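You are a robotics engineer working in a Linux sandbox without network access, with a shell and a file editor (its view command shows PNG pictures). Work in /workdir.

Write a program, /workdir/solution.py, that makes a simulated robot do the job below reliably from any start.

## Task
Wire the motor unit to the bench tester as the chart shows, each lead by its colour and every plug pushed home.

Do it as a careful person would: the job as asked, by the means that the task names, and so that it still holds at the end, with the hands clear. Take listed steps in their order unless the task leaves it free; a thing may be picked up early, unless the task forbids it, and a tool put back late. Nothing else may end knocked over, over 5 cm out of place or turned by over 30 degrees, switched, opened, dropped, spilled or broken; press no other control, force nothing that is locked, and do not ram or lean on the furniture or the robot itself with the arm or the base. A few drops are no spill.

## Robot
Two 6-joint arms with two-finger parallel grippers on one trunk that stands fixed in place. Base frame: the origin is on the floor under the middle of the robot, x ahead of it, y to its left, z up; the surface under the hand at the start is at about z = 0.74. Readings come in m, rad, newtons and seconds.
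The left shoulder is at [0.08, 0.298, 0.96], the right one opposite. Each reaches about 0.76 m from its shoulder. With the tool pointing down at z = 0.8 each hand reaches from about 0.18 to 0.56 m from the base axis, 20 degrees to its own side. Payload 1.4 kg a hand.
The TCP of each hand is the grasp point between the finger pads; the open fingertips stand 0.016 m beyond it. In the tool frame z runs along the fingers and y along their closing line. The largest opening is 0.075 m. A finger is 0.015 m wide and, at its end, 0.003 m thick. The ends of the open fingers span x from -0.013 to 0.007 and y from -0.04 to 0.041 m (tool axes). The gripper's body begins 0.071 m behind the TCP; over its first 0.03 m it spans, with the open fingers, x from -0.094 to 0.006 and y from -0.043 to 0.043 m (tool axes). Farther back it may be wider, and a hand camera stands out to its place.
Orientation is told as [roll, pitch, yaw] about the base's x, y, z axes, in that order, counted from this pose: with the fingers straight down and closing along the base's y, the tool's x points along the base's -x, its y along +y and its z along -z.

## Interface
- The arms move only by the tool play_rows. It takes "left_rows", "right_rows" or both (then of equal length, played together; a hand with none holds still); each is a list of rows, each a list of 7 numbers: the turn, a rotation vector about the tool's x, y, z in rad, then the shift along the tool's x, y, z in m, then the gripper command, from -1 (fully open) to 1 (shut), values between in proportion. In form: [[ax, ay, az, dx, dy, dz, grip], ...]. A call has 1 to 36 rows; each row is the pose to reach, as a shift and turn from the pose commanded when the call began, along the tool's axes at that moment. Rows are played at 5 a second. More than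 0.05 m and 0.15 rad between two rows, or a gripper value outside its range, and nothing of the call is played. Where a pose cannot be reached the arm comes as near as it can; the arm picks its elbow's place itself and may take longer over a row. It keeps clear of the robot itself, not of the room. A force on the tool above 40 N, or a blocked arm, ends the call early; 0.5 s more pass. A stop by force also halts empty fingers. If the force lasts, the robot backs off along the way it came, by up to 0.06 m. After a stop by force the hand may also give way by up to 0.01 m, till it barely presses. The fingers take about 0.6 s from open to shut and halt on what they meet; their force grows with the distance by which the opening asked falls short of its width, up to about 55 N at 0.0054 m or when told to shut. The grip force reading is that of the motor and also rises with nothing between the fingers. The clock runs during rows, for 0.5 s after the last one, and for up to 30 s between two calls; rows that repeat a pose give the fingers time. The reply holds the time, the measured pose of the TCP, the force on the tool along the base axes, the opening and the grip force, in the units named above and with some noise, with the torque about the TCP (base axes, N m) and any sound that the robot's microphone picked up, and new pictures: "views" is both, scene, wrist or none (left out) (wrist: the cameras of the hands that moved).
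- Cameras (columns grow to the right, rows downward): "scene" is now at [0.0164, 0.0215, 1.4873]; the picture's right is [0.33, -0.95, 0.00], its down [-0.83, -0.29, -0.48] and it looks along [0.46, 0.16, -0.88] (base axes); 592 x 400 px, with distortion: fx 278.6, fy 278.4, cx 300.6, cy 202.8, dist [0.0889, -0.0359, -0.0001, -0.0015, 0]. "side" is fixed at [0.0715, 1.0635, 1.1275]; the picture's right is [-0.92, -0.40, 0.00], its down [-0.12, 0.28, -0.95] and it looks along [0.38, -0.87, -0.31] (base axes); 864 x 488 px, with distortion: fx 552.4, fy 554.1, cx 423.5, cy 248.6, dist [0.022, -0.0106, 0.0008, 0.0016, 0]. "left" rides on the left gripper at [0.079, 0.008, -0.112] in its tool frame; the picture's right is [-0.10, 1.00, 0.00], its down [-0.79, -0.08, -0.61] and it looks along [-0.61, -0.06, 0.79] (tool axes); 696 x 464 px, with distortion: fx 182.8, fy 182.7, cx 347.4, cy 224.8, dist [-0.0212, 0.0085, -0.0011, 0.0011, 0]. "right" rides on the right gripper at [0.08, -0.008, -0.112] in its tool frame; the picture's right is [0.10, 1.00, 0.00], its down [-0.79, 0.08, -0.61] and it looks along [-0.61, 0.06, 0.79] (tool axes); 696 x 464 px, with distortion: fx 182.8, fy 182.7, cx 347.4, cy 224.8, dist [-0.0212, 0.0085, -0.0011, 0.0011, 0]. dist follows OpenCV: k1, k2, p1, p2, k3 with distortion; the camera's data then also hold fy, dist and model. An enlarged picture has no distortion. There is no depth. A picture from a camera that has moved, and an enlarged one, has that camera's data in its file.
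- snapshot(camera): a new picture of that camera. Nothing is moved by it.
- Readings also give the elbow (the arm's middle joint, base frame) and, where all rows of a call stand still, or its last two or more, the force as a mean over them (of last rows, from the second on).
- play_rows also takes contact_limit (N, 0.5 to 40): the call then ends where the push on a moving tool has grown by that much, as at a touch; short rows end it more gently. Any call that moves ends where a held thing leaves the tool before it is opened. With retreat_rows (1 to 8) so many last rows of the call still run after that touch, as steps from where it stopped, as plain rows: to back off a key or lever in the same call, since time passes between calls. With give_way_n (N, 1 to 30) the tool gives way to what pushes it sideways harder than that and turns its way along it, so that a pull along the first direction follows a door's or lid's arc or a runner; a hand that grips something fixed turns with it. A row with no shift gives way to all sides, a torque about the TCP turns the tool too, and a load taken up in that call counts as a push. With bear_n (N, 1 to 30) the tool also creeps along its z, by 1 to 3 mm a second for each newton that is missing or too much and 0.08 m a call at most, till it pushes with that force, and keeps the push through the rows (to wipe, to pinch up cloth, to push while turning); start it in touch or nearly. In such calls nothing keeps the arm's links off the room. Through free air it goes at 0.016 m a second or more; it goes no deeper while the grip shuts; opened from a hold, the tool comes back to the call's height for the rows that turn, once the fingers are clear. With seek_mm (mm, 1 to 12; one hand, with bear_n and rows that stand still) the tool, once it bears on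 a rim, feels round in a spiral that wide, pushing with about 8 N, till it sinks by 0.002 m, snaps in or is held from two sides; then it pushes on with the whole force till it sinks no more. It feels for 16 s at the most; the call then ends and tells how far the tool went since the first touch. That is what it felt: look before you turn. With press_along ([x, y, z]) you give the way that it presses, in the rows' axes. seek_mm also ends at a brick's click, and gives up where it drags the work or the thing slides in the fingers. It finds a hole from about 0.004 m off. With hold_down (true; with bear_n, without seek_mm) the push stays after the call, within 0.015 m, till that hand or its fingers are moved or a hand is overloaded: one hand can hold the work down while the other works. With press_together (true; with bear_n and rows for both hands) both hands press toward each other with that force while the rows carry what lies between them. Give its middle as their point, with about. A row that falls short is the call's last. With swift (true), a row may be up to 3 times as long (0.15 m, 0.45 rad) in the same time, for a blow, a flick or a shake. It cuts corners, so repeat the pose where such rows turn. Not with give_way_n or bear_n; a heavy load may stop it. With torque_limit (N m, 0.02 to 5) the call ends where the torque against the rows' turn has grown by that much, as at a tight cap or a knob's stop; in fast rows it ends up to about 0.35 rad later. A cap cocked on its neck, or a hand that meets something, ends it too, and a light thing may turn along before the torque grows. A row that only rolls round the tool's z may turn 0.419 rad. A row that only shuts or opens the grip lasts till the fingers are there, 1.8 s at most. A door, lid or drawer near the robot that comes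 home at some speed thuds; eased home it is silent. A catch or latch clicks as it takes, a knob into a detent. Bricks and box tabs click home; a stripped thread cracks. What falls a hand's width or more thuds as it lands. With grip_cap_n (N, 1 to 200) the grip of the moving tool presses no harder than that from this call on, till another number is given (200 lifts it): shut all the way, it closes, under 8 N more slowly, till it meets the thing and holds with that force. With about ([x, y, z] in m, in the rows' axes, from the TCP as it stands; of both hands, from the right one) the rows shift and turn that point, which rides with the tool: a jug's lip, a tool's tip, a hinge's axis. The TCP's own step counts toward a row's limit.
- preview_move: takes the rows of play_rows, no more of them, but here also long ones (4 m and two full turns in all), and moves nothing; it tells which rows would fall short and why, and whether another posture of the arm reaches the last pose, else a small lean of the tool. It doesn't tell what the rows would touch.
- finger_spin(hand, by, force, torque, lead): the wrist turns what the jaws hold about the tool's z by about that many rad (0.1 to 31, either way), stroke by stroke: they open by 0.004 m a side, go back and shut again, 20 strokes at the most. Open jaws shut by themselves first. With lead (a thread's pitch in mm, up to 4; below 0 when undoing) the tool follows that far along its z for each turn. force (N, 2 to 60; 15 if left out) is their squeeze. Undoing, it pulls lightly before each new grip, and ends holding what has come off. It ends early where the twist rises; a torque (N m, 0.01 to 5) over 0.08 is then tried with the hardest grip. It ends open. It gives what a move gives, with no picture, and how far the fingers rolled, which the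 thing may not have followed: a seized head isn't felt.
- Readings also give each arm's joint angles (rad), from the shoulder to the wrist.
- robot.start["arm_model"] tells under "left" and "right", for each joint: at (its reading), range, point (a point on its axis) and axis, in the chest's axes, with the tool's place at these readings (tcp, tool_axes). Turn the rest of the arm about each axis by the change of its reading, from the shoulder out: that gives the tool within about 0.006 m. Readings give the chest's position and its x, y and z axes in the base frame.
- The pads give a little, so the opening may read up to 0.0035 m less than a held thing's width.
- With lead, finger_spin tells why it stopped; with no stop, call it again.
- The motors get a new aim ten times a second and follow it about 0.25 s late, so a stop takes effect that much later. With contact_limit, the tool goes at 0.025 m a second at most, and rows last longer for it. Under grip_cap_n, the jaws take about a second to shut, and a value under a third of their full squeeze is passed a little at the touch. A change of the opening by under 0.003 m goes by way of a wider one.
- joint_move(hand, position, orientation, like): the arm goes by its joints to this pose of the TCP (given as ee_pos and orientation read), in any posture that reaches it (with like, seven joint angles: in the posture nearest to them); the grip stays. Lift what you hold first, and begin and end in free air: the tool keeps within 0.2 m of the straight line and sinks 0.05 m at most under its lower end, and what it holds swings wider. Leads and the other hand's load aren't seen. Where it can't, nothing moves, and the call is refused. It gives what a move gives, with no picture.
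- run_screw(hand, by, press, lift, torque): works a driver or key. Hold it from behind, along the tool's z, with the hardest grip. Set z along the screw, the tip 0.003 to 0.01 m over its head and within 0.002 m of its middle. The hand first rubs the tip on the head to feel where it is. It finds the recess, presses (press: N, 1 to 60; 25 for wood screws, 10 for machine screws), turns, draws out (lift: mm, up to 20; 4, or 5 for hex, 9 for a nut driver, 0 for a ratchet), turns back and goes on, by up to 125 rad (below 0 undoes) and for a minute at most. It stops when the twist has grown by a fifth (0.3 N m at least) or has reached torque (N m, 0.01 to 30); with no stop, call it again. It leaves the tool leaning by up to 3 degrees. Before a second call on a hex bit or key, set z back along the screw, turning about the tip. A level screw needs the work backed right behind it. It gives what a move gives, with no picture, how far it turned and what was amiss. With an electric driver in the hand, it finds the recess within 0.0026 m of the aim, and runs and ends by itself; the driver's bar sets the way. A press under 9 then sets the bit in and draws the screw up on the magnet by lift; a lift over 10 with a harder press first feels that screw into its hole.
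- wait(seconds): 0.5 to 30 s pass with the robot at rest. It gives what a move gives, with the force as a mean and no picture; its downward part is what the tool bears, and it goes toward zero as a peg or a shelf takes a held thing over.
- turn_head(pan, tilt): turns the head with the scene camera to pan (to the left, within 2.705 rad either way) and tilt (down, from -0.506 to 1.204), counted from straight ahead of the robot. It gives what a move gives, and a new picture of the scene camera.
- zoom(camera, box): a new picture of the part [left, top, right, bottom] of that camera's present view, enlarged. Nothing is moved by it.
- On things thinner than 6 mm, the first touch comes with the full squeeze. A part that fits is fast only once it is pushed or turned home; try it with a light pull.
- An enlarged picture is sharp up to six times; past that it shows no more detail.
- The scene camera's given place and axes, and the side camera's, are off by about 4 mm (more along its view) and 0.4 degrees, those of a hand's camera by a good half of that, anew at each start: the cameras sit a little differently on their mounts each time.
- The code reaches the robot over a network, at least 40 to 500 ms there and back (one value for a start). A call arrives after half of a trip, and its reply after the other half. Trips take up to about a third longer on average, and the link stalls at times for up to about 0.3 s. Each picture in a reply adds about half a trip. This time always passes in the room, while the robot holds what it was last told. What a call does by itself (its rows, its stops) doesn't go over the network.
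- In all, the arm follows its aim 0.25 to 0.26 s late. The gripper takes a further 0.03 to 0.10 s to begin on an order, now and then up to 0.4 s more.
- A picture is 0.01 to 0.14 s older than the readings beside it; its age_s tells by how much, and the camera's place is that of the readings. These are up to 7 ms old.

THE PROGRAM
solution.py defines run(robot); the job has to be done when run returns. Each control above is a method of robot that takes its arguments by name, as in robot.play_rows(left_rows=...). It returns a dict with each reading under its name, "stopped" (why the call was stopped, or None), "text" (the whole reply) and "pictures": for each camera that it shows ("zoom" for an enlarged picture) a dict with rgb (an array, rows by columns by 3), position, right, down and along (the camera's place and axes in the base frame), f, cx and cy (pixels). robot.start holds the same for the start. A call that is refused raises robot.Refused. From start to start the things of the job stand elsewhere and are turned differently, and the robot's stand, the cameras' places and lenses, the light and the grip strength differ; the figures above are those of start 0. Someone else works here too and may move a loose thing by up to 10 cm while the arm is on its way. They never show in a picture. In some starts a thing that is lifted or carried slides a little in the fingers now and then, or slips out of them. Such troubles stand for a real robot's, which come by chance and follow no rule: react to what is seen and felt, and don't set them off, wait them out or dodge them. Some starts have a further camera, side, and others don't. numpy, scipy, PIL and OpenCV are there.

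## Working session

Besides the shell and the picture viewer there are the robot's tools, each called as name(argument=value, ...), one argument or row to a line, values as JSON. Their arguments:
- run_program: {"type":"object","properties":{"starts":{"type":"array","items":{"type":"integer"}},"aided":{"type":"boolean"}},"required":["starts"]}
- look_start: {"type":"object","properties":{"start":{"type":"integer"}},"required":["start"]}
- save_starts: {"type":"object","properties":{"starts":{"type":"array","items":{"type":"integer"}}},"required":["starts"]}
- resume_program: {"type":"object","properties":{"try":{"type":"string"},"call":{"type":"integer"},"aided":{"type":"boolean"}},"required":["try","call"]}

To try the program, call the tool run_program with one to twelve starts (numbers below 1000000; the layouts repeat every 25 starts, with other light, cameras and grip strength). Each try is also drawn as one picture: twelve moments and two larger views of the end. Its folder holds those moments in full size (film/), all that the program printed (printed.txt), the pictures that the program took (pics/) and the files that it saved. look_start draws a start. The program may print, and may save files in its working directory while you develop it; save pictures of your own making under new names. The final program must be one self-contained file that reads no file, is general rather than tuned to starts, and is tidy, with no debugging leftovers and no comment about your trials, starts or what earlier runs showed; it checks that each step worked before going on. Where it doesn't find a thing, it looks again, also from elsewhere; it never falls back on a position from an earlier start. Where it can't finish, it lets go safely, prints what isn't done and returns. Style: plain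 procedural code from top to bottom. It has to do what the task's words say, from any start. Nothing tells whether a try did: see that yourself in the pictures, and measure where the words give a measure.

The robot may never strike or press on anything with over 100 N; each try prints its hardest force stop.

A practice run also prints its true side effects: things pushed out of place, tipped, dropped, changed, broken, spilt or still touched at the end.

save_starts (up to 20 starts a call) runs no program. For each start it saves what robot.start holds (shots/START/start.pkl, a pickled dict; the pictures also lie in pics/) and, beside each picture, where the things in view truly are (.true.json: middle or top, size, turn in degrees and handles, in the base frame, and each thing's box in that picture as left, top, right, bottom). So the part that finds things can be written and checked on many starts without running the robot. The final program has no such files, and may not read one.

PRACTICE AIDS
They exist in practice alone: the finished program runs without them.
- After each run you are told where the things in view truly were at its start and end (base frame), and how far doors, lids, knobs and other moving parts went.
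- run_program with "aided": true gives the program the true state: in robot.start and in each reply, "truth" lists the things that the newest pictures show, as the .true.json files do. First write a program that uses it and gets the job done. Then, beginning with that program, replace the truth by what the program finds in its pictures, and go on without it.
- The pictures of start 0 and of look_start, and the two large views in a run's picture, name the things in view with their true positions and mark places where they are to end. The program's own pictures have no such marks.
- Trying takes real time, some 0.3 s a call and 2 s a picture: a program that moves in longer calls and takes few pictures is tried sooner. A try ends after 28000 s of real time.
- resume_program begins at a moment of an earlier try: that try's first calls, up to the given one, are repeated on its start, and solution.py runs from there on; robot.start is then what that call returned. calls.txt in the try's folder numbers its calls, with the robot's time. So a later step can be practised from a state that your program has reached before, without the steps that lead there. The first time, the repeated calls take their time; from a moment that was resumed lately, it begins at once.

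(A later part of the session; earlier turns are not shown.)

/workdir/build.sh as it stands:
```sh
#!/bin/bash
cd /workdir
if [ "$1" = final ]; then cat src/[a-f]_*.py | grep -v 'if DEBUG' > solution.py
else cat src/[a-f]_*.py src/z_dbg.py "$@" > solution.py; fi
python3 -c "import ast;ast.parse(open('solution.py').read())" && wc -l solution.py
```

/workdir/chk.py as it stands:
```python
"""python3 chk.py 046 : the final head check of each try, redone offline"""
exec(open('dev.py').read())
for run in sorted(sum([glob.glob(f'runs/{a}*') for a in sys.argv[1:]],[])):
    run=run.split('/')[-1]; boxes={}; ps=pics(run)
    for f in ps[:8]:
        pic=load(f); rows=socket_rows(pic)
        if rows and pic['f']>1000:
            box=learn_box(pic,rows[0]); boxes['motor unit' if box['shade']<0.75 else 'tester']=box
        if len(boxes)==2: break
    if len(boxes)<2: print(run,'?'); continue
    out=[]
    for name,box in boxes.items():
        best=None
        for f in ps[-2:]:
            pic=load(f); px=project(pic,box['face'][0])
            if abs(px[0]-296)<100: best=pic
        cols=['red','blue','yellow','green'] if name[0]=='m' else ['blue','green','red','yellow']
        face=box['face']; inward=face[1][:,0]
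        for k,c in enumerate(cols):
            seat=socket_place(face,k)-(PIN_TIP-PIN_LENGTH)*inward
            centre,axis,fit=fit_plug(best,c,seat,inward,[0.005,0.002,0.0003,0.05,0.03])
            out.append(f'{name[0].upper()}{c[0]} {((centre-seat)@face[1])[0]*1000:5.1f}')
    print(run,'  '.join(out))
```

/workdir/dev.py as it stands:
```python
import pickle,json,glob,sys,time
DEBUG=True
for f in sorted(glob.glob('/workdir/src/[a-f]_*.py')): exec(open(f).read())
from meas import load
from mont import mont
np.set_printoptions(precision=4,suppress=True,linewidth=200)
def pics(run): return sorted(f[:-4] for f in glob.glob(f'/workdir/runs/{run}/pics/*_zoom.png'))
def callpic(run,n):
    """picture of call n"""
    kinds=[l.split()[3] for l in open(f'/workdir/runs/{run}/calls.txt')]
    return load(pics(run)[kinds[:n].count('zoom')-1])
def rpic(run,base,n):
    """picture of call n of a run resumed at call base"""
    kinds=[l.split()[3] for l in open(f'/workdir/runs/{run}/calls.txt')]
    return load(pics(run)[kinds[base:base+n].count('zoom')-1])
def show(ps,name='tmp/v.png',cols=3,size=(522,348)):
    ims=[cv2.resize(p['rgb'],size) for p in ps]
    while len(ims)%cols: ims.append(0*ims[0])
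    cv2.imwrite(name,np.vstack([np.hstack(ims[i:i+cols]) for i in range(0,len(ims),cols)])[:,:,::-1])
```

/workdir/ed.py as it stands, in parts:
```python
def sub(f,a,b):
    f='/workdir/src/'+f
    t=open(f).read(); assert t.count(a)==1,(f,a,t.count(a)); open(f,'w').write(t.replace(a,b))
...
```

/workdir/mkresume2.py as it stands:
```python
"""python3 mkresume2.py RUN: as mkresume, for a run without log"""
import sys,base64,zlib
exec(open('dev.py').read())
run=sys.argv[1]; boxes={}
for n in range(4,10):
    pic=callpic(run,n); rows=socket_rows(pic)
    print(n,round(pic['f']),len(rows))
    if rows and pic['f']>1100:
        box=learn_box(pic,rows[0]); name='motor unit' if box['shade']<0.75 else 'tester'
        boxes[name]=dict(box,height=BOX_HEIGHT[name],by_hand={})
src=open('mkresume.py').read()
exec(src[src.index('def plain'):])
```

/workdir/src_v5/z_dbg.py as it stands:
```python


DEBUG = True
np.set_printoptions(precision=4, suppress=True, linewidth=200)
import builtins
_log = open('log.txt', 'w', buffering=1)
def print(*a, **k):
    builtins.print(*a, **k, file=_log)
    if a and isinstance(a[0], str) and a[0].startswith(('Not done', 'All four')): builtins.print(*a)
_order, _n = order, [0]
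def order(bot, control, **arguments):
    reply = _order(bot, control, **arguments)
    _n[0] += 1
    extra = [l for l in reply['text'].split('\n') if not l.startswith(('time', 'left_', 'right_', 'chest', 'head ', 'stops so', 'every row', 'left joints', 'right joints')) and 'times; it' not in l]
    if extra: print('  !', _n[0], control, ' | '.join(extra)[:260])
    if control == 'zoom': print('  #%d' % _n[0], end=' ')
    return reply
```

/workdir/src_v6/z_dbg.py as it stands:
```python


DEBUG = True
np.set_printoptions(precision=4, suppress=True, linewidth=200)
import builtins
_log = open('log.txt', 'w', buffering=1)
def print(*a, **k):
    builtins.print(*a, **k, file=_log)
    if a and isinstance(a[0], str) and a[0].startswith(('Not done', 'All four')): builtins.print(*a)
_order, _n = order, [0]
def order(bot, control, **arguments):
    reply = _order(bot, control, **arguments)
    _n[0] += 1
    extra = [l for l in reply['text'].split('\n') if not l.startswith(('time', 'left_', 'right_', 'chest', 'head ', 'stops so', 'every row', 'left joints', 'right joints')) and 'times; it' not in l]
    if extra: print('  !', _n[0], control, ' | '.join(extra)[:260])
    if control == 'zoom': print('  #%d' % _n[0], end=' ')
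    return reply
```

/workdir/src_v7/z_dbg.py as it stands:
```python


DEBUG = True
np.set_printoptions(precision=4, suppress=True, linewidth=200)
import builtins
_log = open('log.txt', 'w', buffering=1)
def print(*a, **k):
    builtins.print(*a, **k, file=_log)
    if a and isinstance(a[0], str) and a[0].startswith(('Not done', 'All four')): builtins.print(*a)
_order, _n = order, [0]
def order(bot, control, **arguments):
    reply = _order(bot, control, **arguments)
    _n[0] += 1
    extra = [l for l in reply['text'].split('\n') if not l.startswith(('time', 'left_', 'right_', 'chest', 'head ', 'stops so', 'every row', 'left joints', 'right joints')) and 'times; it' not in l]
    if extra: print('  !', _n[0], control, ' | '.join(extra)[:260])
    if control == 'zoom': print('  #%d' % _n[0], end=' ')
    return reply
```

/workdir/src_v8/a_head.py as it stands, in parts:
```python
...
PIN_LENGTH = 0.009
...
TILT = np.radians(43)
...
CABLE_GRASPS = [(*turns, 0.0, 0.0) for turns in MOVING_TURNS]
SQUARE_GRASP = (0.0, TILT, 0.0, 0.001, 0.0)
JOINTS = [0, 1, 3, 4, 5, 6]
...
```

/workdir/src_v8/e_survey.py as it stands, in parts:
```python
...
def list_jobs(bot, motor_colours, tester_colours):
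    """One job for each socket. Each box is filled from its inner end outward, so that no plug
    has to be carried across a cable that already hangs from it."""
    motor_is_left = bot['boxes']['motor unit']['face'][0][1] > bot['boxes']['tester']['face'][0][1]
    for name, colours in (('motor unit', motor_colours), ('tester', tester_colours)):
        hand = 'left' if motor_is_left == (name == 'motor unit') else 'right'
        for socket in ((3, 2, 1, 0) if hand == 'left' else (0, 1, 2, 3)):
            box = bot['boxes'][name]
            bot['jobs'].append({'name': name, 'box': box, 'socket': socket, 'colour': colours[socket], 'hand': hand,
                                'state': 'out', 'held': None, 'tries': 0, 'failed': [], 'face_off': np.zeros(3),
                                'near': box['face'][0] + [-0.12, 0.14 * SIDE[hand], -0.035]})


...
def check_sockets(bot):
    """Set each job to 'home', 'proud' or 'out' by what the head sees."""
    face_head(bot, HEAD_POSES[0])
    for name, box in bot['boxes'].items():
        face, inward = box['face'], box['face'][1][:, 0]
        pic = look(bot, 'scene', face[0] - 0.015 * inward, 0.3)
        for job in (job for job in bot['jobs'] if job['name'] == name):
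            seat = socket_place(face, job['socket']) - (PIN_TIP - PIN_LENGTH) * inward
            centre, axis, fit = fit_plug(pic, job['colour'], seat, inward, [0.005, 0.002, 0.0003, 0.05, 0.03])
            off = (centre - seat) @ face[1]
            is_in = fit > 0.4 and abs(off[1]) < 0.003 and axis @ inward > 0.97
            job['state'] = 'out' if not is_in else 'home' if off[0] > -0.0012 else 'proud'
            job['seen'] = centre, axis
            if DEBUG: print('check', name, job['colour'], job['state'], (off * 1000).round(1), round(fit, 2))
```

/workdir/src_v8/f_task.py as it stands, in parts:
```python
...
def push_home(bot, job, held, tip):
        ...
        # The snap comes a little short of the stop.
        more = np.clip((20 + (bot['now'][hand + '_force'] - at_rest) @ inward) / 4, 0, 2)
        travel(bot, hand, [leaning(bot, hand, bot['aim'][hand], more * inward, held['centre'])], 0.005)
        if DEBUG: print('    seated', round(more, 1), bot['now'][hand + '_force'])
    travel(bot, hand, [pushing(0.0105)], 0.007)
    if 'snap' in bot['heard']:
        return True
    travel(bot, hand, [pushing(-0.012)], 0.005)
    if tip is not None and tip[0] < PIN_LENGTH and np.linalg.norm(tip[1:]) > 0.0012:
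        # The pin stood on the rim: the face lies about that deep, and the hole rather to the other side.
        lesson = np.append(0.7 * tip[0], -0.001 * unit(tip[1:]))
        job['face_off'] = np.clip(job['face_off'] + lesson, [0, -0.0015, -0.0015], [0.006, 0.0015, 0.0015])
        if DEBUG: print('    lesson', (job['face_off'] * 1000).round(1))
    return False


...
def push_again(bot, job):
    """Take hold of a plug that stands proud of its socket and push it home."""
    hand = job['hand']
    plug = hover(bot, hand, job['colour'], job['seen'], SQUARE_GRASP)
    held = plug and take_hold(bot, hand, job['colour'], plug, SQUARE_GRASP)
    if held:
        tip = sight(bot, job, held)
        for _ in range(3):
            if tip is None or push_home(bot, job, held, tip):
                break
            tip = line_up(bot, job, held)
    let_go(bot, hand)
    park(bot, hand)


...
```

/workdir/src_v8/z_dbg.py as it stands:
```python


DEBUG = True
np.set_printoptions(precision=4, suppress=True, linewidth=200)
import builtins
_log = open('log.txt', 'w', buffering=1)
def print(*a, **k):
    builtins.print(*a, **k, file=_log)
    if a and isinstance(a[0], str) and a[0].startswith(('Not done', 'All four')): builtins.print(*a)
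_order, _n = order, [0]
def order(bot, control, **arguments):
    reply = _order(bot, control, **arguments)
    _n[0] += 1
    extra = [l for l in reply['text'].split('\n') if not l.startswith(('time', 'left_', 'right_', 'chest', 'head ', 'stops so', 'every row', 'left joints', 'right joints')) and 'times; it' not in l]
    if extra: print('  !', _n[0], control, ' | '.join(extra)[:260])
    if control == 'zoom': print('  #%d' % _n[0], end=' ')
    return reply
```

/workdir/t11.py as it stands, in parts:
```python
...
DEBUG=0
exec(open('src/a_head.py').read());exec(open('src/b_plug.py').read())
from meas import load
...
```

run_program(
  starts=[9000,9001,9002,9003,9004,9005,9006,9014,9016,9017,9021,9023],
)

```text
start 9000: the program ran to its end; ended at 363 s after 234 calls; force stops 0; side effects: none; picture: runs/051_start9000/film.png
truly, at the start (base frame, m): red lead middle [0.404, 0.22, 0.743]; red plug middle [0.433, 0.593, 0.747], turned -28.0 degrees; red plug middle [0.433, -0.153, 0.747], turned -152.0 degrees; blue lead middle [0.304, 0.255, 0.743]; blue plug middle [0.341, 0.627, 0.747], turned -29.0 degrees; blue plug middle [0.325, -0.119, 0.747], turned -152.0 degrees; yellow lead middle [0.45, 0.22, 0.743]; yellow plug middle [0.479, 0.593, 0.747], turned -28.0 degrees; yellow plug middle [0.479, -0.153, 0.747], turned -152.0 degrees; green lead middle [0.324, 0.19, 0.743]; green plug middle [0.372, 0.562, 0.747], turned -31.0 degrees; green plug middle [0.336, -0.184, 0.747], turned -155.0 degrees; outlet guard middle [0.355, 0.82, 0.77], turned -90.0 degrees
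truly, at the end (base frame, m): red lead middle [0.389, 0.237, 0.754]; red plug middle [0.502, 0.532, 0.782], turned -90.0 degrees; red plug middle [0.502, -0.044, 0.782], turned -90.0 degrees; blue lead middle [0.341, 0.242, 0.754]; blue plug middle [0.502, 0.484, 0.782], turned -90.0 degrees; blue plug middle [0.502, 0.052, 0.782], turned -90.0 degrees; yellow lead middle [0.377, 0.17, 0.753]; yellow plug middle [0.502, 0.436, 0.782], turned -90.0 degrees; yellow plug middle [0.502, -0.092, 0.782], turned -90.0 degrees; green lead middle [0.325, 0.192, 0.753]; green plug middle [0.502, 0.388, 0.782], turned -91.0 degrees; green plug middle [0.502, 0.004, 0.782], turned -90.0 degrees; outlet guard middle [0.355, 0.82, 0.77], turned -90.0 degrees
All four leads are wired as the chart shows.

start 9001: the program ran to its end; ended at 413 s after 227 calls; force stops 0; side effects: none; picture: runs/051_start9001/film.png
truly, at the start (base frame, m): red lead middle [0.404, 0.12, 0.743]; red plug middle [0.433, 0.493, 0.747], turned -28.0 degrees; red plug middle [0.433, -0.253, 0.747], turned -152.0 degrees; blue lead middle [0.336, 0.192, 0.743]; blue plug middle [0.416, 0.558, 0.747], turned -34.0 degrees; blue plug middle [0.307, -0.181, 0.747], turned -160.0 degrees; yellow lead middle [0.445, 0.054, 0.743]; yellow plug middle [0.45, 0.428, 0.747], turned -24.0 degrees; yellow plug middle [0.498, -0.317, 0.747], turned -148.0 degrees; green lead middle [0.291, 0.054, 0.743]; green plug middle [0.334, 0.411, 0.747], turned -42.0 degrees; green plug middle [0.316, -0.315, 0.747], turned -155.0 degrees
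truly, at the end (base frame, m): red lead middle [0.396, 0.138, 0.753]; red plug middle [0.502, 0.432, 0.782], turned -90.0 degrees; red plug middle [0.502, -0.144, 0.782], turned -90.0 degrees; blue lead middle [0.339, 0.146, 0.755]; blue plug middle [0.501, 0.384, 0.782], turned -90.0 degrees; blue plug middle [0.502, -0.048, 0.782], turned -90.0 degrees; yellow lead middle [0.384, 0.074, 0.754]; yellow plug middle [0.502, 0.336, 0.782], turned -91.0 degrees; yellow plug middle [0.502, -0.192, 0.782], turned -90.0 degrees; green lead middle [0.328, 0.108, 0.752]; green plug middle [0.502, 0.288, 0.782], turned -91.0 degrees; green plug middle [0.502, -0.096, 0.782], turned -90.0 degrees; outlet guard middle [0.355, 0.72, 0.77], turned -90.0 degrees
All four leads are wired as the chart shows.

start 9002: the program ran to its end; ended at 431 s after 276 calls; force stops 0; side effects: none; picture: runs/051_start9002/film.png
truly, at the start (base frame, m): red lead middle [0.354, 0.17, 0.743]; red plug middle [0.383, 0.543, 0.747], turned -28.0 degrees; red plug middle [0.383, -0.203, 0.747], turned -152.0 degrees; blue lead middle [0.219, 0.189, 0.743]; blue plug middle [0.25, 0.562, 0.747], turned -28.0 degrees; blue plug middle [0.245, -0.184, 0.747], turned -152.0 degrees; yellow lead middle [0.4, 0.17, 0.743]; yellow plug middle [0.429, 0.543, 0.747], turned -28.0 degrees; yellow plug middle [0.429, -0.203, 0.747], turned -152.0 degrees; green lead middle [0.277, 0.155, 0.743]; green plug middle [0.306, 0.529, 0.747], turned -28.0 degrees; green plug middle [0.308, -0.218, 0.747], turned -152.0 degrees
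truly, at the end (base frame, m): red lead middle [0.337, 0.187, 0.754]; red plug middle [0.452, 0.482, 0.782], turned -90.0 degrees; red plug middle [0.452, -0.094, 0.782], turned -90.0 degrees; blue lead middle [0.295, 0.185, 0.754]; blue plug middle [0.452, 0.434, 0.782], turned -90.0 degrees; blue plug middle [0.452, 0.002, 0.782], turned -90.0 degrees; yellow lead middle [0.326, 0.118, 0.753]; yellow plug middle [0.452, 0.386, 0.782], turned -90.0 degrees; yellow plug middle [0.452, -0.142, 0.782], turned -90.0 degrees; green lead middle [0.274, 0.139, 0.753]; green plug middle [0.45, 0.338, 0.782], turned -90.0 degrees; green plug middle [0.452, -0.046, 0.782], turned -90.0 degrees; outlet guard middle [0.305, 0.77, 0.77], turned -90.0 degrees; new impeller middle [0.43, 0.74, 0.752], turned -80.0 degrees
All four leads are wired as the chart shows.

start 9003: the program ran to its end; ended at 506 s after 254 calls; force stops 0; side effects: none; picture: runs/051_start9003/film.png
truly, at the start (base frame, m): red lead middle [0.404, 0.07, 0.743]; red plug middle [0.433, 0.443, 0.747], turned -28.0 degrees; red plug middle [0.433, -0.303, 0.747], turned -152.0 degrees; blue lead middle [0.321, 0.142, 0.743]; blue plug middle [0.383, 0.511, 0.747], turned -33.0 degrees; blue plug middle [0.329, -0.229, 0.747], turned -151.0 degrees; yellow lead middle [0.45, 0.07, 0.743]; yellow plug middle [0.479, 0.443, 0.747], turned -28.0 degrees; yellow plug middle [0.479, -0.303, 0.747], turned -152.0 degrees; green lead middle [0.333, 0.045, 0.744]; green plug middle [0.358, 0.411, 0.747], turned -33.0 degrees; green plug middle [0.345, -0.323, 0.747], turned -151.0 degrees; outlet guard middle [0.355, 0.67, 0.77], turned -90.0 degrees; new impeller middle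 [0.48, 0.64, 0.752], turned -80.0 degrees
truly, at the end (base frame, m): red lead middle [0.39, 0.089, 0.753]; red plug middle [0.502, 0.382, 0.782], turned -90.0 degrees; red plug middle [0.502, -0.194, 0.782], turned -90.0 degrees; blue lead middle [0.337, 0.1, 0.755]; blue plug middle [0.502, 0.334, 0.782], turned -90.0 degrees; blue plug middle [0.502, -0.098, 0.782], turned -89.0 degrees; yellow lead middle [0.378, 0.024, 0.753]; yellow plug middle [0.502, 0.286, 0.782], turned -91.0 degrees; yellow plug middle [0.502, -0.242, 0.782], turned -90.0 degrees; green lead middle [0.33, 0.053, 0.755]; green plug middle [0.502, 0.238, 0.782], turned -91.0 degrees; green plug middle [0.502, -0.146, 0.782], turned -89.0 degrees; outlet guard middle [0.355, 0.67, 0.77], turned -90.0 degrees
All four leads are wired as the chart shows.

start 9004: the program ran to its end; ended at 365 s after 252 calls; force stops 0; side effects: none; picture: runs/051_start9004/film.png
truly, at the start (base frame, m): red lead middle [0.349, 0.103, 0.743]; red plug middle [0.345, 0.478, 0.747], turned -22.0 degrees; red plug middle [0.411, -0.266, 0.747], turned -147.0 degrees; blue lead middle [0.241, 0.143, 0.743]; blue plug middle [0.273, 0.516, 0.747], turned -28.0 degrees; blue plug middle [0.267, -0.231, 0.747], turned -152.0 degrees; yellow lead middle [0.387, 0.199, 0.743]; yellow plug middle [0.433, 0.571, 0.747], turned -31.0 degrees; yellow plug middle [0.399, -0.175, 0.747], turned -155.0 degrees; green lead middle [0.309, 0.213, 0.743]; green plug middle [0.368, 0.583, 0.747], turned -32.0 degrees; green plug middle [0.309, -0.161, 0.747], turned -156.0 degrees
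truly, at the end (base frame, m): red lead middle [0.327, 0.189, 0.755]; red plug middle [0.452, 0.482, 0.782], turned -90.0 degrees; red plug middle [0.452, -0.094, 0.782], turned -90.0 degrees; blue lead middle [0.286, 0.202, 0.754]; blue plug middle [0.452, 0.434, 0.782], turned -90.0 degrees; blue plug middle [0.452, 0.002, 0.782], turned -91.0 degrees; yellow lead middle [0.357, 0.136, 0.752]; yellow plug middle [0.452, 0.386, 0.782], turned -91.0 degrees; yellow plug middle [0.452, -0.142, 0.782], turned -89.0 degrees; green lead middle [0.303, 0.179, 0.754]; green plug middle [0.452, 0.338, 0.782], turned -91.0 degrees; green plug middle [0.452, -0.046, 0.782], turned -90.0 degrees; outlet guard middle [0.305, 0.77, 0.77], turned -90.0 degrees; new impeller middle [0.43, 0.74, 0.752], turned -80.0 degrees
All four leads are wired as the chart shows.

start 9005: the program ran to its end; ended at 436 s after 255 calls; force stops 0; side effects: none; picture: runs/051_start9005/film.png
truly, at the start (base frame, m): red lead middle [0.454, 0.02, 0.743]; red plug middle [0.483, 0.393, 0.747], turned -28.0 degrees; red plug middle [0.483, -0.353, 0.747], turned -152.0 degrees; blue lead middle [0.352, -0.04, 0.743]; blue plug middle [0.36, 0.334, 0.747], turned -25.0 degrees; blue plug middle [0.401, -0.411, 0.747], turned -149.0 degrees; yellow lead middle [0.5, 0.02, 0.743]; yellow plug middle [0.529, 0.393, 0.747], turned -28.0 degrees; yellow plug middle [0.529, -0.354, 0.747], turned -152.0 degrees; green lead middle [0.394, 0.044, 0.743]; green plug middle [0.422, 0.417, 0.747], turned -28.0 degrees; green plug middle [0.424, -0.329, 0.747], turned -152.0 degrees
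truly, at the end (base frame, m): red lead middle [0.44, 0.037, 0.753]; red plug middle [0.552, 0.332, 0.782], turned -89.0 degrees; red plug middle [0.552, -0.244, 0.782], turned -90.0 degrees; blue lead middle [0.386, 0.053, 0.756]; blue plug middle [0.552, 0.284, 0.782], turned -90.0 degrees; blue plug middle [0.552, -0.148, 0.782], turned -90.0 degrees; yellow lead middle [0.432, -0.027, 0.754]; yellow plug middle [0.552, 0.236, 0.782], turned -91.0 degrees; yellow plug middle [0.552, -0.292, 0.782], turned -91.0 degrees; green lead middle [0.383, 0.01, 0.753]; green plug middle [0.552, 0.188, 0.782], turned -92.0 degrees; green plug middle [0.552, -0.196, 0.782], turned -90.0 degrees; outlet guard middle [0.405, 0.62, 0.77], turned -90.0 degrees
All four leads are wired as the chart shows.

start 9006: the program ran to its end; ended at 418 s after 270 calls; force stops 0; side effects: none; picture: runs/051_start9006/film.png
truly, at the start (base frame, m): red lead middle [0.328, 0.109, 0.743]; red plug middle [0.353, 0.483, 0.747], turned -27.0 degrees; red plug middle [0.359, -0.264, 0.747], turned -152.0 degrees; blue lead middle [0.231, 0.197, 0.743]; blue plug middle [0.25, 0.571, 0.747], turned -26.0 degrees; blue plug middle [0.271, -0.176, 0.747], turned -150.0 degrees; yellow lead middle [0.399, 0.187, 0.743]; yellow plug middle [0.431, 0.56, 0.747], turned -28.0 degrees; yellow plug middle [0.426, -0.186, 0.747], turned -152.0 degrees; green lead middle [0.31, 0.169, 0.743]; green plug middle [0.337, 0.543, 0.747], turned -27.0 degrees; green plug middle [0.359, -0.197, 0.747], turned -140.0 degrees
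truly, at the end (base frame, m): red lead middle [0.337, 0.186, 0.754]; red plug middle [0.452, 0.482, 0.782], turned -90.0 degrees; red plug middle [0.452, -0.094, 0.782], turned -90.0 degrees; blue lead middle [0.292, 0.192, 0.754]; blue plug middle [0.452, 0.434, 0.782], turned -90.0 degrees; blue plug middle [0.452, 0.002, 0.782], turned -90.0 degrees; yellow lead middle [0.326, 0.121, 0.753]; yellow plug middle [0.452, 0.386, 0.782], turned -90.0 degrees; yellow plug middle [0.452, -0.142, 0.782], turned -89.0 degrees; green lead middle [0.276, 0.159, 0.754]; green plug middle [0.452, 0.338, 0.782], turned -90.0 degrees; green plug middle [0.452, -0.046, 0.782], turned -90.0 degrees; outlet guard middle [0.305, 0.77, 0.77], turned -90.0 degrees; new impeller middle [0.43, 0.74, 0.752], turned -80.0 degrees
All four leads are wired as the chart shows.

start 9014: the program ran to its end; ended at 393 s after 263 calls; force stops 0; side effects: none; picture: runs/051_start9014/film.png
truly, at the start (base frame, m): red lead middle [0.354, 0.22, 0.743]; red plug middle [0.383, 0.593, 0.747], turned -28.0 degrees; red plug middle [0.383, -0.153, 0.747], turned -152.0 degrees; blue lead middle [0.224, 0.238, 0.743]; blue plug middle [0.249, 0.612, 0.747], turned -27.0 degrees; blue plug middle [0.257, -0.135, 0.747], turned -151.0 degrees; yellow lead middle [0.4, 0.22, 0.743]; yellow plug middle [0.429, 0.593, 0.747], turned -28.0 degrees; yellow plug middle [0.429, -0.153, 0.747], turned -152.0 degrees; green lead middle [0.296, 0.231, 0.743]; green plug middle [0.331, 0.604, 0.747], turned -29.0 degrees; green plug middle [0.32, -0.143, 0.747], turned -153.0 degrees
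truly, at the end (base frame, m): red lead middle [0.336, 0.236, 0.754]; red plug middle [0.452, 0.532, 0.782], turned -90.0 degrees; red plug middle [0.452, -0.044, 0.782], turned -89.0 degrees; blue lead middle [0.29, 0.243, 0.754]; blue plug middle [0.452, 0.484, 0.782], turned -90.0 degrees; blue plug middle [0.452, 0.052, 0.782], turned -89.0 degrees; yellow lead middle [0.324, 0.173, 0.754]; yellow plug middle [0.452, 0.436, 0.782], turned -90.0 degrees; yellow plug middle [0.452, -0.092, 0.782], turned -89.0 degrees; green lead middle [0.276, 0.193, 0.754]; green plug middle [0.452, 0.388, 0.782], turned -89.0 degrees; green plug middle [0.452, 0.004, 0.782], turned -89.0 degrees; outlet guard middle [0.305, 0.82, 0.77], turned -90.0 degrees
All four leads are wired as the chart shows.

start 9016: the program ran to its end; ended at 417 s after 242 calls; force stops 0; side effects: none; picture: runs/051_start9016/film.png
truly, at the start (base frame, m): red lead middle [0.354, 0.07, 0.743]; red plug middle [0.383, 0.443, 0.747], turned -28.0 degrees; red plug middle [0.383, -0.303, 0.747], turned -152.0 degrees; blue lead middle [0.221, 0.025, 0.743]; blue plug middle [0.253, 0.398, 0.747], turned -28.0 degrees; blue plug middle [0.248, -0.348, 0.747], turned -152.0 degrees; yellow lead middle [0.415, 0.11, 0.743]; yellow plug middle [0.459, 0.482, 0.747], turned -30.0 degrees; yellow plug middle [0.428, -0.264, 0.747], turned -154.0 degrees; green lead middle [0.308, 0.07, 0.743]; green plug middle [0.337, 0.443, 0.747], turned -28.0 degrees; green plug middle [0.337, -0.303, 0.747], turned -152.0 degrees; wiring chart middle [0.696, -0.044, 0.891], turned -92.0 degrees
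truly, at the end (base frame, m): red lead middle [0.343, 0.087, 0.753]; red plug middle [0.452, 0.382, 0.782], turned -91.0 degrees; red plug middle [0.452, -0.194, 0.782], turned -90.0 degrees; blue lead middle [0.293, 0.091, 0.754]; blue plug middle [0.452, 0.334, 0.782], turned -90.0 degrees; blue plug middle [0.452, -0.098, 0.782], turned -90.0 degrees; yellow lead middle [0.329, 0.016, 0.753]; yellow plug middle [0.452, 0.286, 0.782], turned -91.0 degrees; yellow plug middle [0.452, -0.243, 0.782], turned -89.0 degrees; green lead middle [0.282, 0.076, 0.753]; green plug middle [0.452, 0.238, 0.782], turned -90.0 degrees; green plug middle [0.452, -0.146, 0.782], turned -90.0 degrees; outlet guard middle [0.305, 0.67, 0.77], turned -90.0 degrees; new impeller middle [0.43, 0.64, 0.752], turned -80.0 degrees
All four leads are wired as the chart shows.

start 9017: the program ran to its end; ended at 442 s after 237 calls; force stops 0; side effects: none; picture: runs/051_start9017/film.png
truly, at the start (base frame, m): red lead middle [0.465, 0.018, 0.743]; red plug middle [0.543, 0.351, 0.748], turned -68.0 degrees; red plug middle [0.48, -0.359, 0.747], turned -166.0 degrees; blue lead middle [0.346, 0.009, 0.743]; blue plug middle [0.365, 0.383, 0.747], turned -26.0 degrees; blue plug middle [0.386, -0.364, 0.747], turned -150.0 degrees; yellow lead middle [0.506, 0.002, 0.743]; yellow plug middle [0.53, 0.376, 0.747], turned -27.0 degrees; yellow plug middle [0.54, -0.371, 0.747], turned -151.0 degrees; green lead middle [0.43, 0.1, 0.743]; green plug middle [0.524, 0.461, 0.747], turned -25.0 degrees; green plug middle [0.415, -0.271, 0.747], turned -164.0 degrees; outlet guard middle [0.405, 0.62, 0.77], turned -90.0 degrees; new impeller middle [0.53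, 0.59, 0.752], turned -80.0 degrees
truly, at the end (base frame, m): red lead middle [0.426, 0.034, 0.754]; red plug middle [0.552, 0.332, 0.782], turned -90.0 degrees; red plug middle [0.552, -0.244, 0.782], turned -90.0 degrees; blue lead middle [0.39, 0.038, 0.755]; blue plug middle [0.552, 0.284, 0.782], turned -90.0 degrees; blue plug middle [0.552, -0.148, 0.782], turned -90.0 degrees; yellow lead middle [0.436, -0.034, 0.752]; yellow plug middle [0.552, 0.236, 0.782], turned -91.0 degrees; yellow plug middle [0.552, -0.292, 0.782], turned -89.0 degrees; green lead middle [0.397, 0.012, 0.754]; green plug middle [0.552, 0.188, 0.782], turned -91.0 degrees; green plug middle [0.552, -0.196, 0.782], turned -90.0 degrees; outlet guard middle [0.405, 0.62, 0.77], turned -90.0 degrees
All four leads are wired as the chart shows.

start 9021: the program ran to its end; ended at 427 s after 252 calls; force stops 0; side effects: none; picture: runs/051_start9021/film.png
truly, at the start (base frame, m): red lead middle [0.391, 0.287, 0.743]; red plug middle [0.479, 0.648, 0.747], turned -36.0 degrees; red plug middle [0.353, -0.081, 0.747], turned -161.0 degrees; blue lead middle [0.246, 0.169, 0.743]; blue plug middle [0.273, 0.543, 0.747], turned -28.0 degrees; blue plug middle [0.277, -0.204, 0.747], turned -152.0 degrees; yellow lead middle [0.402, 0.152, 0.743]; yellow plug middle [0.397, 0.525, 0.747], turned -23.0 degrees; yellow plug middle [0.457, -0.216, 0.747], turned -147.0 degrees; green lead middle [0.317, 0.205, 0.743]; green plug middle [0.33, 0.579, 0.747], turned -26.0 degrees; green plug middle [0.363, -0.166, 0.747], turned -150.0 degrees
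truly, at the end (base frame, m): red lead middle [0.34, 0.255, 0.754]; red plug middle [0.452, 0.532, 0.782], turned -89.0 degrees; red plug middle [0.452, -0.044, 0.782], turned -90.0 degrees; blue lead middle [0.291, 0.241, 0.755]; blue plug middle [0.451, 0.484, 0.782], turned -90.0 degrees; blue plug middle [0.451, 0.052, 0.782], turned -88.0 degrees; yellow lead middle [0.339, 0.164, 0.755]; yellow plug middle [0.451, 0.436, 0.782], turned -89.0 degrees; yellow plug middle [0.452, -0.091, 0.782], turned -91.0 degrees; green lead middle [0.275, 0.198, 0.754]; green plug middle [0.451, 0.388, 0.782], turned -90.0 degrees; green plug middle [0.452, 0.004, 0.782], turned -89.0 degrees; outlet guard middle [0.305, 0.82, 0.77], turned -90.0 degrees
All four leads are wired as the chart shows.

start 9023: the program ran to its end; ended at 461 s after 293 calls; force stops 0; side effects: none; picture: runs/051_start9023/film.png
truly, at the start (base frame, m): red lead middle [0.354, 0.17, 0.743]; red plug middle [0.383, 0.543, 0.747], turned -28.0 degrees; red plug middle [0.383, -0.203, 0.747], turned -152.0 degrees; blue lead middle [0.245, 0.153, 0.743]; blue plug middle [0.269, 0.526, 0.747], turned -27.0 degrees; blue plug middle [0.279, -0.22, 0.747], turned -151.0 degrees; yellow lead middle [0.4, 0.17, 0.743]; yellow plug middle [0.429, 0.543, 0.747], turned -28.0 degrees; yellow plug middle [0.429, -0.203, 0.747], turned -152.0 degrees; green lead middle [0.308, 0.17, 0.743]; green plug middle [0.337, 0.543, 0.747], turned -28.0 degrees; green plug middle [0.337, -0.203, 0.747], turned -152.0 degrees
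truly, at the end (base frame, m): red lead middle [0.341, 0.187, 0.754]; red plug middle [0.452, 0.482, 0.782], turned -90.0 degrees; red plug middle [0.452, -0.094, 0.782], turned -90.0 degrees; blue lead middle [0.295, 0.186, 0.754]; blue plug middle [0.452, 0.434, 0.782], turned -90.0 degrees; blue plug middle [0.452, 0.002, 0.782], turned -89.0 degrees; yellow lead middle [0.328, 0.116, 0.753]; yellow plug middle [0.452, 0.386, 0.782], turned -90.0 degrees; yellow plug middle [0.452, -0.142, 0.782], turned -89.0 degrees; green lead middle [0.282, 0.174, 0.753]; green plug middle [0.452, 0.338, 0.782], turned -90.0 degrees; green plug middle [0.452, -0.046, 0.782], turned -90.0 degrees; outlet guard middle [0.305, 0.77, 0.77], turned -90.0 degrees; new impeller middle [0.43, 0.74, 0.752], turned -80.0 degrees
All four leads are wired as the chart shows.
```

```bash
cd /workdir; python3 chk.py 050 051; cat resume_run.py | cut -c1-160 | tail -22; cat mkresume.py | cut -c1-200
```

```text
050_start9007 Mr   0.5  Mb   0.6  My   0.5  Mg   0.6  Tb   0.5  Tg   0.5  Tr   0.6  Ty   0.6
050_start9008 Mr   0.2  Mb   0.3  My   0.4  Mg   0.0  Tb   0.4  Tg   0.5  Tr   0.5  Ty   0.6
050_start9009 Mr   0.6  Mb   0.5  My   0.4  Mg   0.4  Tb   0.5  Tg   0.4  Tr   0.5  Ty   0.6
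050_start9010 Mr   0.8  Mb   0.9  My   0.7  Mg   0.8  Tb   0.6  Tg   0.6  Tr   0.6  Ty   0.7
050_start9011 Mr   0.3  Mb   0.4  My   0.4  Mg   0.4  Tb   0.5  Tg   0.6  Tr   0.4  Ty   0.4
050_start9012 Mr   0.4  Mb   0.4  My   0.4  Mg   0.5  Tb   0.5  Tg   0.4  Tr   0.7  Ty   0.5
050_start9013 Mr   0.2  Mb   0.0  My   0.5  Mg   0.5  Tb   0.4  Tg   0.5  Tr   0.6  Ty   0.6
050_start9015 Mr   0.3  Mb   0.4  My   0.4  Mg   0.5  Tb   0.5  Tg   0.5  Tr   0.5  Ty   0.6
050_start9018 Mr   0.5  Mb   0.7  My   0.3  Mg   0.4  Tb   0.3  Tg   0.3  Tr   0.4  Ty   0.4
050_start9019 Mr   0.5  Mb   0.6  My   0.7  Mg   0.7  Tb   0.6  Tg   0.7  Tr   0.7  Ty   0.7
050_start9020 Mr   0.4  Mb   0.5  My   0.4  Mg   0.4  Tb   0.5  Tg   0.5  Tr   0.5  Ty   0.5
050_start9022 Mr   0.5  Mb   0.2  My   0.5  Mg   0.5  Tb   0.4  Tg   0.6  Tr   0.5  Ty   0.4
051_start9000 Mr   0.3  Mb   0.4  My   0.4  Mg   0.5  Tb   0.4  Tg   0.5  Tr   0.5  Ty   0.5
051_start9001 Mr   0.7  Mb   0.3  My   0.7  Mg   0.7  Tb   0.7  Tg   0.7  Tr   0.7  Ty   0.8
051_start9002 Mr   0.4  Mb   0.5  My   0.4  Mg  -1.1  Tb   0.6  Tg   0.6  Tr   0.5  Ty   0.5
051_start9003 Mr   0.4  Mb   0.5  My   0.4  Mg   0.3  Tb   0.6  Tg   0.6  Tr   0.7  Ty   0.6
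051_start9004 Mr   0.4  Mb   0.4  My   0.2  Mg   0.1  Tb   0.4  Tg   0.5  Tr   0.4  Ty   0.5
051_start9005 Mr   0.7  Mb   0.7  My   0.7  Mg   0.6  Tb   0.6  Tg   0.7  Tr   0.6  Ty   0.4
051_start9006 Mr   0.5  Mb   0.5  My   0.5  Mg   0.5  Tb   0.5  Tg   0.6  Tr   0.6  Ty   0.7
051_start9014 Mr   0.1  Mb   0.3  My   0.4  Mg   0.4  Tb   0.5  Tg   0.6  Tr   0.7  Ty   0.7
051_start9016 Mr   0.4  Mb   0.5  My   0.2  Mg   0.6  Tb   0.4  Tg   0.4  Tr   0.4  Ty   0.4
051_start9017 Mr   0.5  Mb   0.5  My   0.4  Mg   0.6  Tb   0.4  Tg   0.5  Tr   0.5  Ty   0.6
051_start9021 Mr   0.2  Mb  -0.1  My   0.4  Mg   0.5  Tb   0.5  Tg   0.7  Tr   0.6  Ty   0.5
051_start9023 Mr   0.4  Mb   0.5  My   0.6  Mg   0.6  Tb   0.7  Tg   0.7  Tr   0.8  Ty   0.8
ARM = {'left': {'at': [-0.52639, 0.08186, 0.0, 1.61844, 1.43798, 1.57725, -0.51976], 'range': [[-2.58309, 3.01942], [-1.53589, 2.05949], [0.0, 0.0], [0.03491, 3
_begin = begin
def begin(robot):
    start = dict(robot.wait(seconds=0.5), arm_model=ARM)
    start['pictures'] = {c: robot.snapshot(camera=c)['pictures'][c] for c in ('scene', 'left', 'right')}
    class P: pass
    p = P(); p.start = start
    bot = _begin(p); bot['robot'] = robot
    return bot
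wire_front_leads = check_sockets

import base64, zlib, pickle
BLOB = 'eJxUvWVXXFvQNRol7u7u7p6suBN3IyEuQBvQjkeAoEESIMETgpMQJIExVv2Q91e83++c1efe5z5njFTv3rKkVsmctXZzUoYFHUNW3xw7ZMiQN/HueOdiT9wLt2No0DFs9c0ROPn0YewTx/DVN4fi+LBj
def unplain(v):
    if isinstance(v, dict): return {k: unplain(x) for k, x in v.items()}
    if isinstance(v, tuple) and v[0] == 'A': return np.frombuffer(v[3], v[1]).reshape(v[2]).copy()
    if isinstance(v, tuple): return tuple(map(unplain, v))
    return v
def find_boxes(bot):
    bot['boxes'] = unplain(pickle.loads(zlib.decompress(base64.b64decode(BLOB))))
    level_head(bot)
    return True
"""python3 mkresume.py RUN: resume shim with the boxes of that run embedded"""
import sys,base64,zlib
exec(open('dev.py').read())
run=sys.argv[1]; boxes={}
log=open(f'runs/{run}/log.txt').read()
import re
for n,name in re.findall(r'#(\d+) (motor unit|tester) \[',log):
    pic=callpic(run,int(n)); box=learn_box(pic,socket_rows(pic)[0])
    boxes[name]=dict(box,height=BOX_HEIGHT[name],by_hand={})
def plain(v):
    if isinstance(v,dict): return {k:plain(x) for k,x in v.items()}
    if isinstance(v,tuple): return tuple(map(plain,v))
    if isinstance(v,np.ndarray): return ('A',v.dtype.str,v.shape,v.tobytes())
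    return float(v)
blob=base64.b64encode(zlib.compress(pickle.dumps(plain(boxes),2))).decode()
open('resume_run.py','w').write(open('resume.py').read()+f'''
import base64, zlib, pickle
BLOB = {blob!r}
def unplain(v):
    if isinstance(v, dict): return {{k: unplain(x) for k, x in v.items()}}
    if isinstance(v, tuple) and v[0] == 'A': return np.frombuffer(v[3], v[1]).reshape(v[2]).copy()
    if isinstance(v, tuple): return tuple(map(unplain, v))
    return v
def find_boxes(bot):
    bot['boxes'] = unplain(pickle.loads(zlib.decompress(base64.b64decode(BLOB))))
    level_head(bot)
    return True
''')
print({k:v['face'][0] for k,v in boxes.items()})
```

```bash
cd /workdir; sed -i 's/for n in range(4,10):/for n in range(6,12):/' mkresume2.py; head -12 runs/051_start9002/calls.txt; python3 mkresume2.py 051_start9002; cat > tmp/e.py <<'E'
exec(open('ed.py').read())
sub('e_survey.py',"off[0] > -0.0012","off[0] > -0.0004")
E
python3 tmp/e.py; ./build.sh resume_run.py; grep -c 'off\[0\] > -0.0004' solution.py
```

```text
1 3.7 s play_rows
2 3.8 s zoom
3 8.2 s play_rows
4 8.3 s zoom
5 9.8 s turn_head
6 10.1 s zoom
7 10.5 s zoom
8 10.9 s zoom
9 11.1 s zoom
10 11.5 s zoom
11 11.8 s zoom
12 12.3 s zoom
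6 880 1
7 1563 1
8 833 1
9 1578 1
10 768 0
11 1008 1
{'motor unit': array([0.464 , 0.4109, 0.7842]), 'tester': array([ 0.4651, -0.069 ,  0.7835])}
1330 solution.py
1
```

resume_program(
  try="051_start9002",
  call=274,
)

```text
start 9002: the program ran to its end; ended at 502 s after 50 calls; force stops 0; side effects: none; picture: runs/052_start9002/film.png
truly, at the start (base frame, m): red lead middle [0.354, 0.17, 0.743]; red plug middle [0.383, 0.543, 0.747], turned -28.0 degrees; red plug middle [0.383, -0.203, 0.747], turned -152.0 degrees; blue lead middle [0.219, 0.189, 0.743]; blue plug middle [0.25, 0.562, 0.747], turned -28.0 degrees; blue plug middle [0.245, -0.184, 0.747], turned -152.0 degrees; yellow lead middle [0.4, 0.17, 0.743]; yellow plug middle [0.429, 0.543, 0.747], turned -28.0 degrees; yellow plug middle [0.429, -0.203, 0.747], turned -152.0 degrees; green lead middle [0.277, 0.155, 0.743]; green plug middle [0.306, 0.529, 0.747], turned -28.0 degrees; green plug middle [0.308, -0.218, 0.747], turned -152.0 degrees
truly, at the end (base frame, m): red lead middle [0.337, 0.187, 0.754]; red plug middle [0.452, 0.482, 0.782], turned -90.0 degrees; red plug middle [0.452, -0.094, 0.782], turned -90.0 degrees; blue lead middle [0.295, 0.185, 0.754]; blue plug middle [0.452, 0.434, 0.782], turned -90.0 degrees; blue plug middle [0.452, 0.002, 0.782], turned -90.0 degrees; yellow lead middle [0.326, 0.118, 0.753]; yellow plug middle [0.452, 0.386, 0.782], turned -90.0 degrees; yellow plug middle [0.452, -0.142, 0.782], turned -90.0 degrees; green lead middle [0.275, 0.14, 0.753]; green plug middle [0.452, 0.338, 0.782], turned -91.0 degrees; green plug middle [0.452, -0.046, 0.782], turned -90.0 degrees; outlet guard middle [0.305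, 0.77, 0.77], turned -90.0 degrees; new impeller middle [0.43, 0.74, 0.752], turned -80.0 degrees
All four leads are wired as the chart shows.
```

```bash
cd /workdir; grep -v ' face ' runs/052_start9002/log.txt | cut -c1-170 | grep -v 'check.*home' | head -70; grep 'check motor unit green' runs/052_start9002/log.txt
```

```text
  #2   tips [0. 0. 0.] [0. 0. 0.] left
  #4   tips [-2.2  2.4 -0.7] [ 3.  -1.5 -0.2] right
  #6   #7 check motor unit green proud [-1.   0.2  0. ] 0.91
  #9 check motor unit green proud [-1.1  0.2  0. ] 0.91
  #13   hover [7.7 3.2 9.5] 0.0
  #15   tips [0. 0. 0.] [0. 0. 0.] left

  grasp [  3.6  -3.6 -25.5] [-0.2  3.4] fit 0.84 F [-0.5, -0.4, 2.7]
  #17   grasp [-1.3 -1.7  1.1] [0.  3.9] fit 0.5 F [-1.3, -0.1, 2.4]
      held [-0.9  0.2 10.7] [-49.9   1. ] fit 0.54 F [0.1, -0.2, 3.6]
    tip [9.  0.8 1.8] [0.6 2.8]
      held [-0.9  0.5 10.4] [-50.8   1.7] fit 0.51 F [-1.7, 1.0, -2.0]
    tip [8.5 1.1 2.4] [1.  3.7]
      held [-1.4  0.4 10.1] [-50.9   2.1] fit 0.46 F [-14.5, -1.0, -2.7]
    tip [10.5  1.4  2.5] [1.7 3.6]
    push [13.9 -0.7 -3.3]
      held [-0.8  0.3  9.8] [-51.    2.3] fit 0.5 F [-9.5, 0.1, -0.1]
    tip [9.6 1.5 2.8] [2.  3.8]
    MISS  [-9.5, 0.1, -0.1]
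  ! 27 play_rows heard: pop
      held [-1.8  0.5 13.3] [-46.4   2.8] fit 0.49 F [4.1, 0.3, 0.5]
    tip [-12.1   1.9  -4.3] [ 2.3 -1.5]
      held [-2.3 -0.2 14. ] [-46.8   0.5] fit 0.82 F [-2.9, -1.2, 1.9]
    tip [-0.5 -0.3  3.8] [-1.9  1.6]
      held [-2.9 -0.1 14.2] [-46.9   0.4] fit 0.82 F [-2.4, 0.9, 1.4]
    tip [-1.8 -0.1  1.2] [-0.6  0.2]
      held [-2.  -0.3 13.6] [-46.7   0.6] fit 0.7 F [-6.4, -0.6, -0.4]
    tip [ 5.9 -0.1 -0.6] [-0.2 -0.7]
      held [-1.5 -0.1 12.9] [-46.8   0.9] fit 0.64 F [-14.8, 1.1, -4.3]
    tip [ 8.   0.2 -0.5] [ 0.2 -0.6]
    push [15.6  0.1 -2.8]
      held [-1.6  0.2 13.3] [-46.7   0.9] fit 0.66 F [-9.1, -2.0, -3.4]
    tip [ 8.4  0.3 -0.5] [ 0.5 -0.4]
    push [26.2 -2.3 -5.6]
  ! 39 play_rows heard: snap
    home heard: snap [-16.3, 2.1, -15.7]
  ! 40 play_rows stopped in row 3 (left hand): the arm was blocked; the commanded pose is now the measured one
    seated 1.2 [2.5, 0.2, -1.7]
All four leads are wired as the chart shows.
  #6   #7 check motor unit green proud [-1.   0.2  0. ] 0.91
  #9 check motor unit green proud [-1.1  0.2  0. ] 0.91
  #45 check motor unit green home [0.3 0.1 0. ] 0.9
```

```bash
cd /workdir; cat > tmp/e.py <<'E'
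exec(open('ed.py').read())
sub('e_survey.py',"'home' if off[0] > -0.0004 else 'proud'","'home' if off[0] > -job['leeway'] else 'proud'")
sub('e_survey.py',"""'face_off': np.zeros(3),
                                'near'""","""'face_off': np.zeros(3),
                                'leeway': 0.0007, 'near'""")
sub('a_head.py',"SQUARE_GRASP = (0.0, TILT, 0.0, 0.001, 0.0)","SQUARE_GRASP = (0.0, TILT, 0.0, -0.001, 0.0)")
sub('f_task.py',"    if tip is not None and tip[0] < PIN_LENGTH and","    if job['state'] == 'out' and tip is not None and tip[0] < PIN_LENGTH and")
sub('f_task.py','''    """Take hold of a plug that stands proud of its socket and push it home."""
    hand = job['hand']
''','''    """Take hold of a plug that stands proud of its socket and push it home, if need be afresh.
    From then on it may stand anywhere within the catch."""
    hand, job['leeway'] = job['hand'], 0.0012
''')
E
python3 tmp/e.py; diff -r src src_v8; ./build.sh resume_run.py; cat src/[a-f]_*.py | grep -v 'if DEBUG' | awk 'length>120'
```

```text
diff -r src/a_head.py src_v8/a_head.py
71c71
< SQUARE_GRASP = (0.0, TILT, 0.0, -0.001, 0.0)
---
> SQUARE_GRASP = (0.0, TILT, 0.0, 0.001, 0.0)
diff -r src/e_survey.py src_v8/e_survey.py
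56c56
<                                 'leeway': 0.0007, 'near': box['face'][0] + [-0.12, 0.14 * SIDE[hand], -0.035]})
---
>                                 'near': box['face'][0] + [-0.12, 0.14 * SIDE[hand], -0.035]})
115c115
<             job['state'] = 'out' if not is_in else 'home' if off[0] > -job['leeway'] else 'proud'
---
>             job['state'] = 'out' if not is_in else 'home' if off[0] > -0.0012 else 'proud'
diff -r src/f_task.py src_v8/f_task.py
363c363
<     if job['state'] == 'out' and tip is not None and tip[0] < PIN_LENGTH and np.linalg.norm(tip[1:]) > 0.0012:
---
>     if tip is not None and tip[0] < PIN_LENGTH and np.linalg.norm(tip[1:]) > 0.0012:
411,413c411,412
<     """Take hold of a plug that stands proud of its socket and push it home, if need be afresh.
<     From then on it may stand anywhere within the catch."""
<     hand, job['leeway'] = job['hand'], 0.0012
---
>     """Take hold of a plug that stands proud of its socket and push it home."""
>     hand = job['hand']
1331 solution.py
```

```bash
cd /workdir; cat > tmp/allproud.py <<'E'

_list_jobs = list_jobs
def list_jobs(bot, *rows):
    _list_jobs(bot, *rows)
    for job in bot['jobs']: job['leeway'] = -0.01
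_push_again = push_again
def push_again(bot, job):
    print('AGAIN', job['name'], job['colour'])
    _push_again(bot, job)
E
./build.sh resume_run.py tmp/allproud.py; grep -c AGAIN solution.py
```

```text
1340 solution.py
1
```

resume_program(
  try="051_start9002",
  call=274,
)

```text
start 9002: the program ran to its end; ended at 985 s after 345 calls; force stops 0; side effects: none; picture: runs/053_start9002/film.png
truly, at the start (base frame, m): red lead middle [0.354, 0.17, 0.743]; red plug middle [0.383, 0.543, 0.747], turned -28.0 degrees; red plug middle [0.383, -0.203, 0.747], turned -152.0 degrees; blue lead middle [0.219, 0.189, 0.743]; blue plug middle [0.25, 0.562, 0.747], turned -28.0 degrees; blue plug middle [0.245, -0.184, 0.747], turned -152.0 degrees; yellow lead middle [0.4, 0.17, 0.743]; yellow plug middle [0.429, 0.543, 0.747], turned -28.0 degrees; yellow plug middle [0.429, -0.203, 0.747], turned -152.0 degrees; green lead middle [0.277, 0.155, 0.743]; green plug middle [0.306, 0.529, 0.747], turned -28.0 degrees; green plug middle [0.308, -0.218, 0.747], turned -152.0 degrees
truly, at the end (base frame, m): red lead middle [0.332, 0.19, 0.754]; red plug middle [0.452, 0.482, 0.782], turned -90.0 degrees; red plug middle [0.452, -0.094, 0.782], turned -90.0 degrees; blue lead middle [0.293, 0.186, 0.755]; blue plug middle [0.452, 0.434, 0.782], turned -90.0 degrees; blue plug middle [0.452, 0.002, 0.782], turned -90.0 degrees; yellow lead middle [0.32, 0.125, 0.754]; yellow plug middle [0.452, 0.386, 0.782], turned -90.0 degrees; yellow plug middle [0.452, -0.142, 0.782], turned -89.0 degrees; green lead middle [0.275, 0.141, 0.753]; green plug middle [0.451, 0.338, 0.782], turned -90.0 degrees; green plug middle [0.452, -0.046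, 0.782], turned -90.0 degrees; outlet guard middle [0.305, 0.77, 0.77], turned -90.0 degrees; new impeller middle [0.43, 0.74, 0.752], turned -80.0 degrees
All four leads are wired as the chart shows.
```

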